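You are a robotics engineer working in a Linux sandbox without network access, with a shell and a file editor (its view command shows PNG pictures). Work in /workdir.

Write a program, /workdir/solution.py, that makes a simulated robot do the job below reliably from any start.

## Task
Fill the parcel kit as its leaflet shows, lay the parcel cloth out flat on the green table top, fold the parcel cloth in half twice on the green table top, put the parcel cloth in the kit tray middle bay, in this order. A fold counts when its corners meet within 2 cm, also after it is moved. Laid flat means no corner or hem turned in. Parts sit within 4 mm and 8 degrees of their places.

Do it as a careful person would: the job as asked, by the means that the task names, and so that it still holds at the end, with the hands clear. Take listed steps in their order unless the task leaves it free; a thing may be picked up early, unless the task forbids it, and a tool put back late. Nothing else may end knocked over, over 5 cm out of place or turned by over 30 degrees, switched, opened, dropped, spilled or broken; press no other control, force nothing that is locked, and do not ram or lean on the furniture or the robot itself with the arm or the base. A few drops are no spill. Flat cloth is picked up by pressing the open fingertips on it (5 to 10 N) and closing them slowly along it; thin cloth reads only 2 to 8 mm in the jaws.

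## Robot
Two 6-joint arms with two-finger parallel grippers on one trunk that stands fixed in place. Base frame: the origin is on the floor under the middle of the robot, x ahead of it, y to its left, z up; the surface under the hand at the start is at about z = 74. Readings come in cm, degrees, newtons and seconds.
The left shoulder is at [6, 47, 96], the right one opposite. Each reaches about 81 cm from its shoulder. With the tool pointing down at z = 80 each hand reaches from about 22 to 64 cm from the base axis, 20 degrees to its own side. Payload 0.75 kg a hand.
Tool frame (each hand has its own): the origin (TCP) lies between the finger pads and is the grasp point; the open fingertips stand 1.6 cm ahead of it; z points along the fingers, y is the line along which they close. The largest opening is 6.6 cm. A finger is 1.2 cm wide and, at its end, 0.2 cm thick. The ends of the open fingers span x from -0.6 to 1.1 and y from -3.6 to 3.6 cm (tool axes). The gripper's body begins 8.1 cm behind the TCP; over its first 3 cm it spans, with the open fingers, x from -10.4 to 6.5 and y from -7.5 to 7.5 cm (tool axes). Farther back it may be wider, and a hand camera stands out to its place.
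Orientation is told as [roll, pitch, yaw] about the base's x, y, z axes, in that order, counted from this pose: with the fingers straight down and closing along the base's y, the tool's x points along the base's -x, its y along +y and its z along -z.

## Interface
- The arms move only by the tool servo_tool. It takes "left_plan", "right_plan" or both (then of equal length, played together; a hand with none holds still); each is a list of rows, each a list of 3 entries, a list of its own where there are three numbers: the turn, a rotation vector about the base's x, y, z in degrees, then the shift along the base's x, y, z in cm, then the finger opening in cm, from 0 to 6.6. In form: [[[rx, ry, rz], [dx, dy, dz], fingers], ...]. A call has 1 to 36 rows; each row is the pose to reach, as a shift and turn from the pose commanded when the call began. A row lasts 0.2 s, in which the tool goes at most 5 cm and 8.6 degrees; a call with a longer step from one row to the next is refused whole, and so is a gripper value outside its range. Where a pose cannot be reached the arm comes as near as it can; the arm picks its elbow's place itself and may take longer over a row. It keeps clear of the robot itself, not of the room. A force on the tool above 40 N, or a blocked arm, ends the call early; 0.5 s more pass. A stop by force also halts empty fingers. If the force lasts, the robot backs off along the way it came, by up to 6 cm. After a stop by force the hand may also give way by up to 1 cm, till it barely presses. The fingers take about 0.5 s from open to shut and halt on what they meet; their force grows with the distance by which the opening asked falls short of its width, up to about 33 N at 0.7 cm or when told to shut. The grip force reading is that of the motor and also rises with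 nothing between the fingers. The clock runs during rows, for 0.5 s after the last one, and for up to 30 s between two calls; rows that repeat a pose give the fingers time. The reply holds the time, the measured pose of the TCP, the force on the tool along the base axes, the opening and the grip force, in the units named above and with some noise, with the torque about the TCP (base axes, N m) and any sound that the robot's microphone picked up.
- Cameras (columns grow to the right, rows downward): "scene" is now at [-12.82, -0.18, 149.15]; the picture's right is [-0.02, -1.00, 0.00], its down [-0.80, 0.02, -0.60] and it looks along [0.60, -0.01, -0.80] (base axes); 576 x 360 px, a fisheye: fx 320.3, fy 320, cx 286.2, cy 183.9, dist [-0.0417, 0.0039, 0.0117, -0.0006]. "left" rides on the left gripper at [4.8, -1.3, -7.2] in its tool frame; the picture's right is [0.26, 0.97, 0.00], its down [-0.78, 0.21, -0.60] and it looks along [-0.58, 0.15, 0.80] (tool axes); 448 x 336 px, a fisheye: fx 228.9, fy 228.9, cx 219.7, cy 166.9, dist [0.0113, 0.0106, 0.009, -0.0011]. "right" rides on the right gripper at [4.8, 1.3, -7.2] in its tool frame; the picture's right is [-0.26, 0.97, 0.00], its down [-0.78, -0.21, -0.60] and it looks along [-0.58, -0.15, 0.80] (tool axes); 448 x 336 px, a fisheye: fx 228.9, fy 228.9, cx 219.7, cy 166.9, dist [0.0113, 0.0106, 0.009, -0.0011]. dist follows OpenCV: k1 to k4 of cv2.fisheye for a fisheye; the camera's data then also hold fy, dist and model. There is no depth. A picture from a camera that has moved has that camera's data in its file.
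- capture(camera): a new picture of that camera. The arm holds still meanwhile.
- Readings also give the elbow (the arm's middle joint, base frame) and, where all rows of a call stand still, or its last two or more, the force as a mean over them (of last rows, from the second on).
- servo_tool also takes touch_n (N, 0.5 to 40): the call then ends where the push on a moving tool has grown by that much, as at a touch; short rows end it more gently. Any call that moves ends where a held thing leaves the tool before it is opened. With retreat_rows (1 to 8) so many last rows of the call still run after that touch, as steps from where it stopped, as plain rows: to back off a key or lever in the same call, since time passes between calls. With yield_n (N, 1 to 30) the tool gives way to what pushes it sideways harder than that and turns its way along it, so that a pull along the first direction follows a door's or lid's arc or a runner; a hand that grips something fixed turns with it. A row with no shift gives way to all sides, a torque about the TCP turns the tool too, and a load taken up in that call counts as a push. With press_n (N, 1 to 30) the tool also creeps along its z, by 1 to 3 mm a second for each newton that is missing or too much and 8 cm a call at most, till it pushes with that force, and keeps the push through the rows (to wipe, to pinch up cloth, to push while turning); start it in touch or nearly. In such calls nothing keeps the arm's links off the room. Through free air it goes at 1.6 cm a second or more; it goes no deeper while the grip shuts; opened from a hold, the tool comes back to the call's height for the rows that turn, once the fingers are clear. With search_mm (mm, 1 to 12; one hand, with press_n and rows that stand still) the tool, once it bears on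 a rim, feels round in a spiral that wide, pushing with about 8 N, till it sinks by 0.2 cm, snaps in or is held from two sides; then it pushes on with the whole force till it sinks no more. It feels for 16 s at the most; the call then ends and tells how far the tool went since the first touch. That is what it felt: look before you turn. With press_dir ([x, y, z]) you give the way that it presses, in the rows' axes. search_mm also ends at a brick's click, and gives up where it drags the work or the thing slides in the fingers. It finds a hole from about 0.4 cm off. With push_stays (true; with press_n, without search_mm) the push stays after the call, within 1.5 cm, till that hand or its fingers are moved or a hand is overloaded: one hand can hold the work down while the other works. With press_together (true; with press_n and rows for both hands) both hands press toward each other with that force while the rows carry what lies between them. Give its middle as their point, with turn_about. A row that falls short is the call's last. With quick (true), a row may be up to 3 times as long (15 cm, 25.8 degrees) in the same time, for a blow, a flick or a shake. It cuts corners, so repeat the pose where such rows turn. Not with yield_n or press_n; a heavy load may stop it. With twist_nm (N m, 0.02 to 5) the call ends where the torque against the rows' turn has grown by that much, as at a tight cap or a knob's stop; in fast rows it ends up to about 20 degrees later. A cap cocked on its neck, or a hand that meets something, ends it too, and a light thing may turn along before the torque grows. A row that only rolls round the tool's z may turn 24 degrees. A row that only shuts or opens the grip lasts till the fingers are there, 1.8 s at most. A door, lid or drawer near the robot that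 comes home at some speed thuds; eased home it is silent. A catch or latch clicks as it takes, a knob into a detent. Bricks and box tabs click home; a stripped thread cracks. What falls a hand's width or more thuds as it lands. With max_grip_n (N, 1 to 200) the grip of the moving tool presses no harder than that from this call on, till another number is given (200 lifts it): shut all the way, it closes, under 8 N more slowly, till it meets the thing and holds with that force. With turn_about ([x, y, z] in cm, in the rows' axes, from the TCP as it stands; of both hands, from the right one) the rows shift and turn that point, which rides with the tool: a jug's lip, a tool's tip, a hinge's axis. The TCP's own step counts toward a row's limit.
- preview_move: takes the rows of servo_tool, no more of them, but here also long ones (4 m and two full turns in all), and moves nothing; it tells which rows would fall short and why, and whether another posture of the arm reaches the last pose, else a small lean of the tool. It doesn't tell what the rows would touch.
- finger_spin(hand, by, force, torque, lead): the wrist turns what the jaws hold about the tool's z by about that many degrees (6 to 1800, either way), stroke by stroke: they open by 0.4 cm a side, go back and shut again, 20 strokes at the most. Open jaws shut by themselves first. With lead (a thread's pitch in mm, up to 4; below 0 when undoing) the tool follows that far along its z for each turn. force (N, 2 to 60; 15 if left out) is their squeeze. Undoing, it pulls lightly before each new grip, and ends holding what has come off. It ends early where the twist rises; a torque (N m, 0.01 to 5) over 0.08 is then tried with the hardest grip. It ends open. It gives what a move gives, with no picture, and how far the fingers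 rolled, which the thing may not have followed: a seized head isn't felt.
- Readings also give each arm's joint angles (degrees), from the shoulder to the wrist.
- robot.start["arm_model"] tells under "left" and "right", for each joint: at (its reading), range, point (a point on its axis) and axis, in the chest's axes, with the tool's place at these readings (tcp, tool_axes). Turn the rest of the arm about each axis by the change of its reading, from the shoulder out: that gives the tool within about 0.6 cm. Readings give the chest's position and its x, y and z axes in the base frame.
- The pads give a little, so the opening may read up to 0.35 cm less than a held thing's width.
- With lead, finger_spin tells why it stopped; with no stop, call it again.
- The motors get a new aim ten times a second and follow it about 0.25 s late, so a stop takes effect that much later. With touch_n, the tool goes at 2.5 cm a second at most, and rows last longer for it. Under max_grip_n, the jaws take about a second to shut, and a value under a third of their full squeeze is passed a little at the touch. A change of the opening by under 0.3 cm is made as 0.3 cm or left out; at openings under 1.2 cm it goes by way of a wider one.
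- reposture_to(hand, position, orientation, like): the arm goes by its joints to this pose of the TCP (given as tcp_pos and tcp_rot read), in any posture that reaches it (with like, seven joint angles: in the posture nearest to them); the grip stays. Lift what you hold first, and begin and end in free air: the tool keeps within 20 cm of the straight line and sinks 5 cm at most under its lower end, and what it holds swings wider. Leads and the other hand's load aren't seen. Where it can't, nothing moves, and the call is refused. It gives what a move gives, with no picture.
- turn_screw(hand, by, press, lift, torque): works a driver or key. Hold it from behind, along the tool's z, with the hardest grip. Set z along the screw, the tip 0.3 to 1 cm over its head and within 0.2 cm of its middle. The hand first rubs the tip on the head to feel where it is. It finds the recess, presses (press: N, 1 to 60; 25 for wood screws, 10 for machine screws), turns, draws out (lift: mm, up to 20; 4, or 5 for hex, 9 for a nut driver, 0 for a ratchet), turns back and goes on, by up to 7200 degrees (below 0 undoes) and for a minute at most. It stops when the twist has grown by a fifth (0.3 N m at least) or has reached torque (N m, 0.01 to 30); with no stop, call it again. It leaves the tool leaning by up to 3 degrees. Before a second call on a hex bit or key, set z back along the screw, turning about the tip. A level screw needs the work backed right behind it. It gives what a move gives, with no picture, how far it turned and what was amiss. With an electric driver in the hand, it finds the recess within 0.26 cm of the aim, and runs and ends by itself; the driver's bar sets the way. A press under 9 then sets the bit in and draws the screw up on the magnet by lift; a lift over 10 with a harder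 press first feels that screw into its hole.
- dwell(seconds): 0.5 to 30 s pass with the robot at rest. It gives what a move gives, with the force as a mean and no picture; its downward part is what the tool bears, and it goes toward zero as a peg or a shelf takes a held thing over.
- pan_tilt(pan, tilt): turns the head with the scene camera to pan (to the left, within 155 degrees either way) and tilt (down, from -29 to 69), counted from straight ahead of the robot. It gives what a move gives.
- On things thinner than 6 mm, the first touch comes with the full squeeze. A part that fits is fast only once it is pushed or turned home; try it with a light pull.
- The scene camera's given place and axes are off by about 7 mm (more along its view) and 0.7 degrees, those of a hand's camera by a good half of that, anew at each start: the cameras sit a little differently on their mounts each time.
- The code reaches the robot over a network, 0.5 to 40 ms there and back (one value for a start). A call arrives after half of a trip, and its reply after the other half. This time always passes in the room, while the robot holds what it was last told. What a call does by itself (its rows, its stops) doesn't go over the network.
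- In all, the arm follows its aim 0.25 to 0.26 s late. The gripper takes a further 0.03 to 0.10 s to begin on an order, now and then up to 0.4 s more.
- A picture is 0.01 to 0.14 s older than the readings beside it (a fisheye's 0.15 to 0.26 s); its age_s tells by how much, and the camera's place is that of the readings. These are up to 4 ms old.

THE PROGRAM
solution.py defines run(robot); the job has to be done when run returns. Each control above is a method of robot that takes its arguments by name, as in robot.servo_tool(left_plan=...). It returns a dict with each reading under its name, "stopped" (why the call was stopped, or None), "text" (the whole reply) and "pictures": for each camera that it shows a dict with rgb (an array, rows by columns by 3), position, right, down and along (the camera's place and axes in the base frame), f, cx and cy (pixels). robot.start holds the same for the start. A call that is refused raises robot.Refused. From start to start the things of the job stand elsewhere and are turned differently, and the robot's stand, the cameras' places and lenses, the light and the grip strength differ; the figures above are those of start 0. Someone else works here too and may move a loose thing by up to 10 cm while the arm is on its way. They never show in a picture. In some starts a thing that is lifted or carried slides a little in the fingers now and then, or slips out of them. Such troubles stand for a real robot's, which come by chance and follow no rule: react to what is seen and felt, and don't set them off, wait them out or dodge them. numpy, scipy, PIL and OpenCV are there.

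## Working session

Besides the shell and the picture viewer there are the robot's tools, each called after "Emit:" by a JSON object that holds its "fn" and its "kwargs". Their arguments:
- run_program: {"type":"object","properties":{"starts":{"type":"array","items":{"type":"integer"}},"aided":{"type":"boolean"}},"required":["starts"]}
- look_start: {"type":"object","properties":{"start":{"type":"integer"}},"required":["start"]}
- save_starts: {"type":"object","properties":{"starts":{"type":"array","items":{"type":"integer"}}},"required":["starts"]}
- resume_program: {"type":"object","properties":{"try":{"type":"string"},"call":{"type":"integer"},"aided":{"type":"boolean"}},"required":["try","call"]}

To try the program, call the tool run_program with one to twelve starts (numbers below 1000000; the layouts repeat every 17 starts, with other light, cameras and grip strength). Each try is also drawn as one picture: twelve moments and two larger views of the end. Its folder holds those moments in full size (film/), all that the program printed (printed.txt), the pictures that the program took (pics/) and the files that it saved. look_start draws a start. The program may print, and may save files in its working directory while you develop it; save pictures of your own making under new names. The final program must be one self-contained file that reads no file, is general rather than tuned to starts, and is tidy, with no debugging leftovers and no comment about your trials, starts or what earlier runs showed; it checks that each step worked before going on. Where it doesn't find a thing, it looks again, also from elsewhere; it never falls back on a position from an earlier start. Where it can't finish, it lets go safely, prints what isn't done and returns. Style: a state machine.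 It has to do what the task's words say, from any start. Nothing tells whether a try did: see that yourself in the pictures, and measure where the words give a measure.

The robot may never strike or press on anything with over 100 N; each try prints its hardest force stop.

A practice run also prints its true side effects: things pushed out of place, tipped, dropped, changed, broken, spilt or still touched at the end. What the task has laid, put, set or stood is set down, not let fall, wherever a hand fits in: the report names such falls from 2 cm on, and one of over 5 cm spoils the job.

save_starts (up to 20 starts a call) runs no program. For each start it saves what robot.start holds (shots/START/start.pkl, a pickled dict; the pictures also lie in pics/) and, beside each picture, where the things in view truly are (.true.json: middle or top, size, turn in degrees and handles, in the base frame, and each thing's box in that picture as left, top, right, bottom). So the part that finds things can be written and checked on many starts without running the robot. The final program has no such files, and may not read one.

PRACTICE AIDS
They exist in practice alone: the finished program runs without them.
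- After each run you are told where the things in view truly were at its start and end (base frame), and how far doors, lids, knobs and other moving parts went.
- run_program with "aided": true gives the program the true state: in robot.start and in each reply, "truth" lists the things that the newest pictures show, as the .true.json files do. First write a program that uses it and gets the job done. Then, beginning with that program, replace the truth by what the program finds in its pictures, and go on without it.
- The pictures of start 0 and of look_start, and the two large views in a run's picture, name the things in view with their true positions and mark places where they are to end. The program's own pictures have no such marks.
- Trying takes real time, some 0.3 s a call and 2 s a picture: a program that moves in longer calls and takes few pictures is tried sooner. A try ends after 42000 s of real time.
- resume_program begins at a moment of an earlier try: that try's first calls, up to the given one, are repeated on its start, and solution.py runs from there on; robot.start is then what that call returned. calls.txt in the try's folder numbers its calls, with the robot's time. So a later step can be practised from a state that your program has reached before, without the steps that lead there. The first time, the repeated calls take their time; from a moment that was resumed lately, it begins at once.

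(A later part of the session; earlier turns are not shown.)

View /workdir/pics/a.png

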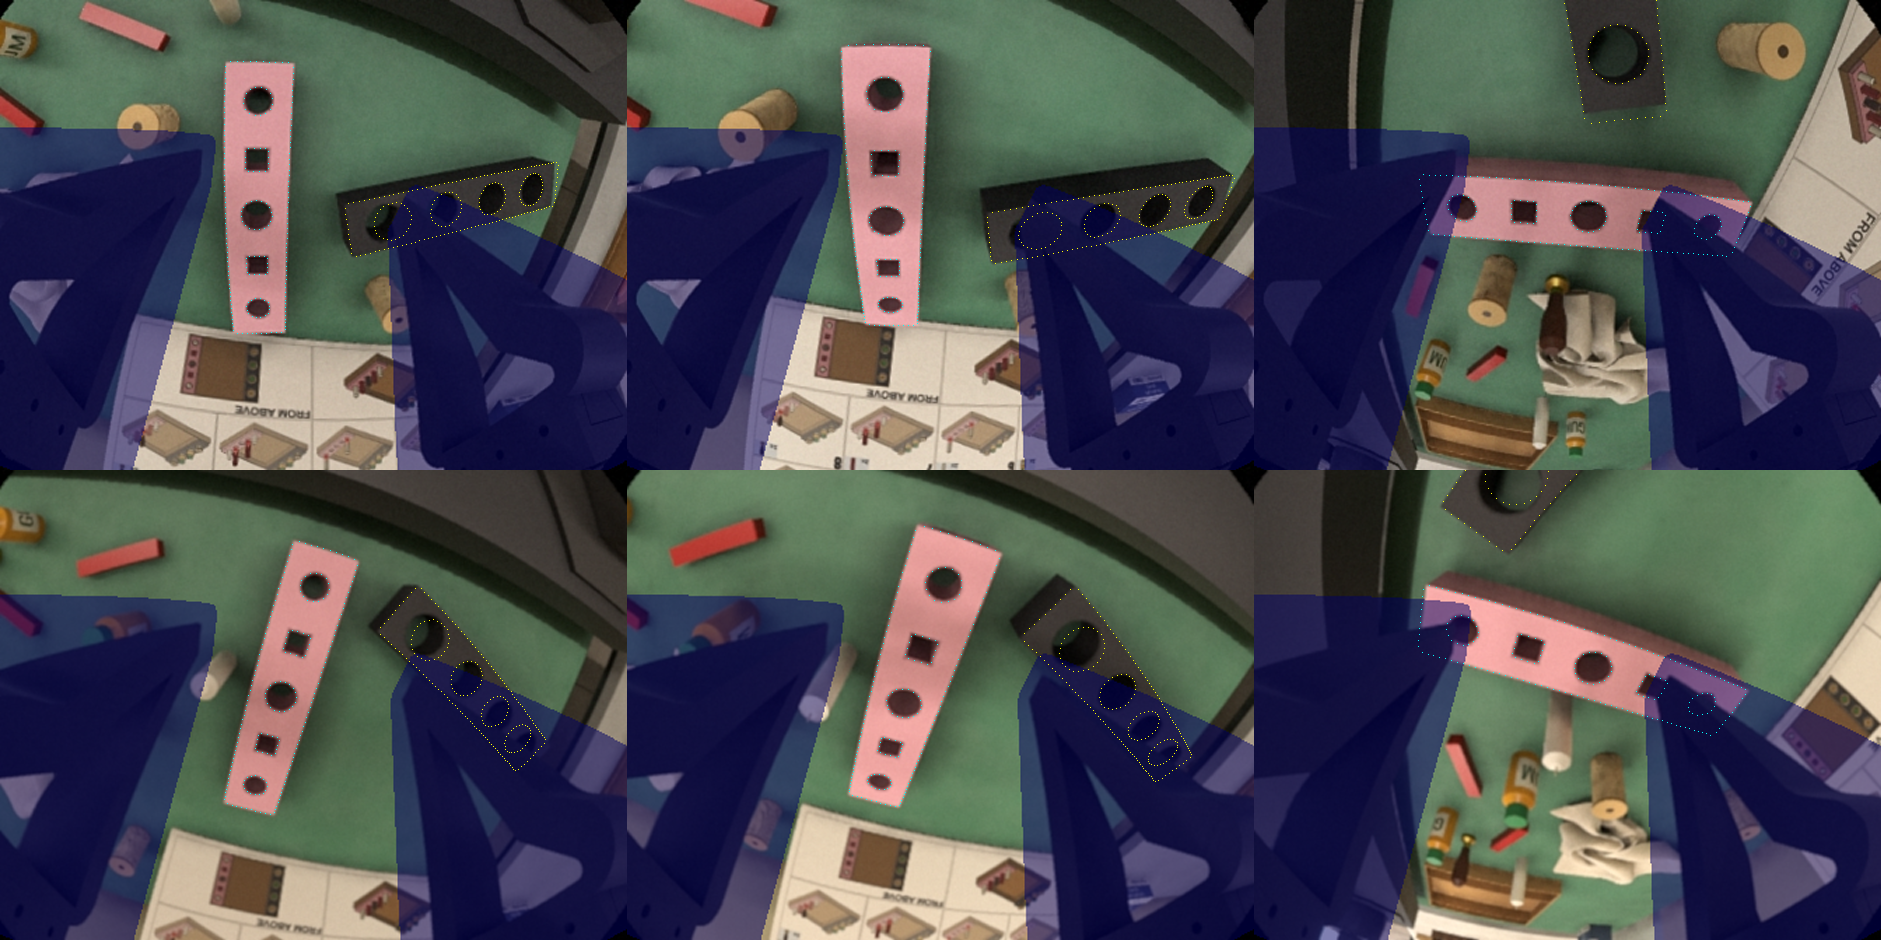

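```bash
cd /workdir && ls -la . src dev runs && cat src/a_base.py
```

```text
.:
total 40
drwxr-xr-x  8 agent agent 4096 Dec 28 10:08 .
drwxr-xr-x 22 root  root  4096 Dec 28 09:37 ..
drwxr-xr-x  3 agent agent 4096 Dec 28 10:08 dev
drwxr-xr-x  2 agent agent 4096 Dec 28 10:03 pics
drwxr-xr-x  7 agent agent 4096 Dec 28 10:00 runs
drwxr-xr-x 19 agent agent 4096 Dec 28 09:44 shots
-rw-r--r--  1 agent agent 2270 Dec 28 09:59 solution.py
drwxr-xr-x  2 agent agent 4096 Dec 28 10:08 src
drwxr-xr-x  3 agent agent 4096 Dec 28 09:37 start0

dev:
total 1660
drwxr-xr-x 3 agent agent    4096 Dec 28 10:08 .
drwxr-xr-x 8 agent agent    4096 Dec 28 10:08 ..
drwxr-xr-x 2 agent agent    4096 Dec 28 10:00 __pycache__
-rw-r--r-- 1 agent agent     413 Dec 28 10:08 build.py
-rw-r--r-- 1 agent agent 1593896 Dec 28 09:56 cal1.pkl
-rw-r--r-- 1 agent agent    1761 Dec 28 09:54 cal1.py
-rw-r--r-- 1 agent agent    1655 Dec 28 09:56 cal2.py
-rw-r--r-- 1 agent agent     333 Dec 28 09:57 cal2g.py
-rw-r--r-- 1 agent agent    1809 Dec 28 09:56 cal3.py
-rw-r--r-- 1 agent agent    1875 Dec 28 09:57 cal4.py
-rw-r--r-- 1 agent agent    1397 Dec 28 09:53 cam.py
-rw-r--r-- 1 agent agent    1805 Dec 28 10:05 carve.py
-rw-r--r-- 1 agent agent    1801 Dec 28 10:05 col.py
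-rw-r--r-- 1 agent agent    1521 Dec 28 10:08 dbg.py
-rw-r--r-- 1 agent agent    4500 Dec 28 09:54 fit0.py
-rw-r--r-- 1 agent agent     980 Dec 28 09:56 kin.py
-rw-r--r-- 1 agent agent   30607 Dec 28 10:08 lib.py
-rw-r--r-- 1 agent agent    1027 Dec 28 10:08 t1.py

runs:
total 28
drwxr-xr-x 7 agent agent 4096 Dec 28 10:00 .
drwxr-xr-x 8 agent agent 4096 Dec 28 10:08 ..
drwxr-xr-x 4 agent agent 4096 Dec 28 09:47 002_start0
drwxr-xr-x 4 agent agent 4096 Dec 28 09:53 003_start0
drwxr-xr-x 4 agent agent 4096 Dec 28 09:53 003_start10
drwxr-xr-x 4 agent agent 4096 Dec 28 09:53 003_start7
drwxr-xr-x 4 agent agent 4096 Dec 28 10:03 004_start0

src:
total 40
drwxr-xr-x 2 agent agent  4096 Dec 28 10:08 .
drwxr-xr-x 8 agent agent  4096 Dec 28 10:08 ..
-rw-r--r-- 1 agent agent  7912 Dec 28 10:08 a_base.py
-rw-r--r-- 1 agent agent 22695 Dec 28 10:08 b_vision.py
"""Fills the parcel kit, then lays out, folds and stows the parcel cloth.

The job is a state machine (see Job.STATES). Lengths are cm, angles degrees,
poses 4 x 4 matrices in the base frame.
"""
import itertools
import sys; sys.path.insert(0, '/workdir/dev'); from dbg import log, snap, keep  # DBG

import cv2
import numpy as np
from scipy.optimize import least_squares

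TABLE = 74.0
X, Y, Z = np.eye(3)
DOWN = np.diag([-1.0, 1.0, -1.0])
OPEN = 6.6
TIP = 1.6


class Retry(Exception):
    """A step did not work; its state may be entered again."""


# ---------------------------------------------------------------- geometry

def rot(vector):
    return cv2.Rodrigues(np.radians(np.asarray(vector, float)))[0]


def rotvec(R):
    axis = np.array([R[2, 1] - R[1, 2], R[0, 2] - R[2, 0], R[1, 0] - R[0, 1]]) / 2
    sine, cosine = np.linalg.norm(axis), (np.trace(R) - 1) / 2
    if sine < 1e-6 and cosine < 0:
        return np.degrees(cv2.Rodrigues(np.ascontiguousarray(R))[0].ravel())
    return axis / max(sine, 1e-12) * np.degrees(np.arctan2(sine, cosine))


def turn(axis, angle):
    """Rotation matrices about base axis 0, 1 or 2, for an angle or an array of angles."""
    a = np.radians(angle)
    i, j = (axis + 1) % 3, (axis + 2) % 3
    R = np.zeros(np.shape(a) + (3, 3))
    R[..., axis, axis] = 1
    R[..., i, i] = R[..., j, j] = np.cos(a)
    R[..., j, i] = np.sin(a)
    R[..., i, j] = -np.sin(a)
    return R


def pose(p=(0, 0, 0), R=np.eye(3)):
    p = np.asarray(p, float)
    T = np.zeros(np.broadcast_shapes(p.shape[:-1], R.shape[:-2]) + (4, 4))
    T[..., :3, :3], T[..., :3, 3], T[..., 3, 3] = R, p, 1
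    return T


def inv(T):
    return np.linalg.inv(T)


def pos(T):
    return T[..., :3, 3]


def apply(T, points):
    return np.asarray(points) @ np.swapaxes(T[..., :3, :3], -1, -2) + (
        pos(T) if T.ndim == 2 else pos(T)[..., None, :])


def shifted(T, by):
    return pose(pos(T) + by, T[..., :3, :3])


def norm(v):
    return np.linalg.norm(v, axis=-1)


def unit(v):
    return v / (norm(v)[..., None] + 1e-12)


def heading(v):
    return np.degrees(np.arctan2(v[..., 1], v[..., 0]))


def wrap(angle, period=360):
    return (angle + period / 2) % period - period / 2


def on_table(xy, height=0.0):
    xy = np.asarray(xy, float)[..., :2]
    return np.concatenate([xy, np.broadcast_to(TABLE + height, xy.shape[:-1])[..., None]], -1)


def tool(yaw, pitch=0.0, roll=0.0):
    """Tool orientation; a positive pitch raises the hand camera's side."""
    return turn(2, yaw) @ turn(1, pitch) @ turn(0, roll) @ DOWN


def swing(a, b):
    """The shortest rotation that takes direction a to direction b."""
    axis = np.cross(a, b)
    return rot(unit(axis) * np.degrees(np.arctan2(norm(axis), a @ b)))


def mesh(*axes):
    return np.stack(np.meshgrid(*axes, indexing="ij"), -1).reshape(-1, len(axes))


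def around(centre, radius, step):
    span = np.arange(-round(radius / step), round(radius / step) + 1) * step
    offsets = mesh(span, span)
    return np.asarray(centre)[:2] + offsets[norm(offsets) <= radius + 1e-6]


# ---------------------------------------------------------------- one arm

def finger_points(opening, depths):
    """Corners and mid-sides of both wedge-shaped fingers at these tool z."""
    points = []
    for z in depths:
        back = TIP - z
        low, high = max(-0.6 - 0.33 * back, -3.0), min(1.1 + 0.35 * back, 3.5)
        thick = min(0.2 + 0.42 * back, 3.8)
        points.append(mesh(np.linspace(low, high, 3 + int(back / 2)), opening / 2 + np.array([0, thick]), [z]))
    one = np.vstack(points)
    return one, one * [1, -1, 1]


class Arm:
    """Kinematics, shape, calibration and servo state of one arm."""

    BODY = np.array([[x, y, -9.2, 2.4] for x in (-1.3, 1.3) for y in (-5.6, -2.8, 0, 2.8, 5.6)]
                    + [[-8.6, 0, -11.3, 3.0], [-5.0, 0, -12.0, 1.8], [5.2, 0, -7.9, 2.0]]
                    + [[0, 0, z, 4.0] for z in (-13.5, -17.0, -20.5)])

    def __init__(self, name, start):
        model = start["arm_model"][name]
        points, at = np.array(model["point"]), np.array(model["at"])
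        self.name = name
        self.sign = np.sign(model["axis"][0][2])
        self.shoulder = points[1] + start["chest position"]
        upper = points[3] - points[1]
        self.lengths = norm(np.array([upper, points[5] - points[3], model["tcp"] - points[5]]))
        outward = upper @ turn(2, self.sign * at[0])[:, 0]
        self.crank = np.degrees(np.arctan2(outward, upper[2])) - at[1]
        self.low, self.high = np.array(model["range"])[[0, 1, 3, 4, 5, 6]].T + [[6], [-6]]
        self.low[[0, 2, 3, 4]], self.high[[0, 2, 3]] = (-100, 21, -110, 14), (110, 160, 110)
        self.offsets = np.zeros(6)
        self.read(start)
        camera = camera_pose(start["pictures"][name])
        self.mount = inv(self.fk(self.q)) @ camera
        self.command = pose(np.array(start[name + "_tcp_pos"]) + 0.3 * Z, DOWN)
        self.grip = OPEN
        self.load = None
        self.band = np.array([0.25, 0.45, 0.5, 0.1, 0.15, 0.35])
        self.doubt = np.diag(np.r_[[0.7] * 3, [0.4] * 3, 0.3 * self.band] ** 2)

    def read(self, reply):
        roll, pitch, yaw = reply[self.name + "_tcp_rot"]
        self.q = self.ik(pose(reply[self.name + "_tcp_pos"], tool(yaw, pitch, roll)))[0]
        self.width = reply[self.name + "_gripper_width"]
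        self.force = np.array(reply[self.name + "_contact_force"])

    @property
    def tcp(self):
        return self.fk(self.q + self.offsets)

    def chain(self, q):
        """Elbow, wrist and tool pose."""
        yaw = turn(2, self.sign * q[..., 0])
        elbow = self.shoulder + self.lengths[0] * (yaw @ turn(1, q[..., 1] + self.crank))[..., 2]
        forearm = yaw @ turn(1, q[..., 1] + q[..., 2])
        wrist = elbow + self.lengths[1] * forearm[..., 2]
        R = forearm @ turn(2, self.sign * q[..., 3]) @ turn(1, q[..., 4]) @ turn(2, self.sign * q[..., 5])
        return elbow, wrist, pose(wrist + self.lengths[2] * R[..., 2], R)

    def fk(self, q):
        return self.chain(q)[2]

    def ik(self, T):
        """Joint angles, and how many degrees they keep from their limits (below 0: out of reach)."""
        upper, fore, hand = self.lengths
        wrist = pos(T) - hand * T[..., :3, 2] - self.shoulder
        cosine = (norm(wrist) ** 2 - upper ** 2 - fore ** 2) / (2 * upper * fore)
        bend = np.arccos(np.clip(cosine, -1, 1))
        lean = (np.arctan2(norm(wrist[..., :2]), wrist[..., 2])
                - np.arctan2(fore * np.sin(bend), upper + fore * np.cos(bend)))
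        yaw, lean, bend = heading(wrist), np.degrees(lean), np.degrees(bend)
        M = np.swapaxes(turn(2, yaw) @ turn(1, lean + bend), -1, -2) @ T[..., :3, :3]
        q = np.stack([self.sign * yaw, lean - self.crank, bend + self.crank,
                      self.sign * heading(M[..., :, 2]),
                      np.degrees(np.arccos(np.clip(M[..., 2, 2], -1, 1))),
                      self.sign * np.degrees(np.arctan2(M[..., 2, 1], -M[..., 2, 0]))], -1)
        return q, np.minimum(q - self.low, self.high - q).min(-1)

    def balls(self, T, opening):
        """Centres and radii of balls that cover the arm with its tool at T."""
        fingers = np.vstack(finger_points(opening, (TIP, 0.7, -0.3, -1.5, -3.0, -4.5, -6.0)))
        elbow, wrist, _ = self.chain(self.ik(T)[0])
        share = np.linspace(0, 1, 7)[:, None]
        links = [a[..., None, :] * (1 - share) + b[..., None, :] * share
                 for a, b in ((wrist, elbow), (elbow, (elbow + self.shoulder) / 2))]
        centres = np.concatenate([apply(T, np.vstack([fingers, self.BODY[:, :3]]))] + links, -2)
        return centres, np.r_[np.zeros(len(fingers)), self.BODY[:, 3], [4.0] * 14]


def camera_pose(picture):
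    u, _, v = np.linalg.svd(np.array([picture["right"], picture["down"], picture["along"]], float).T)
    return pose(picture["position"], u @ v)
```

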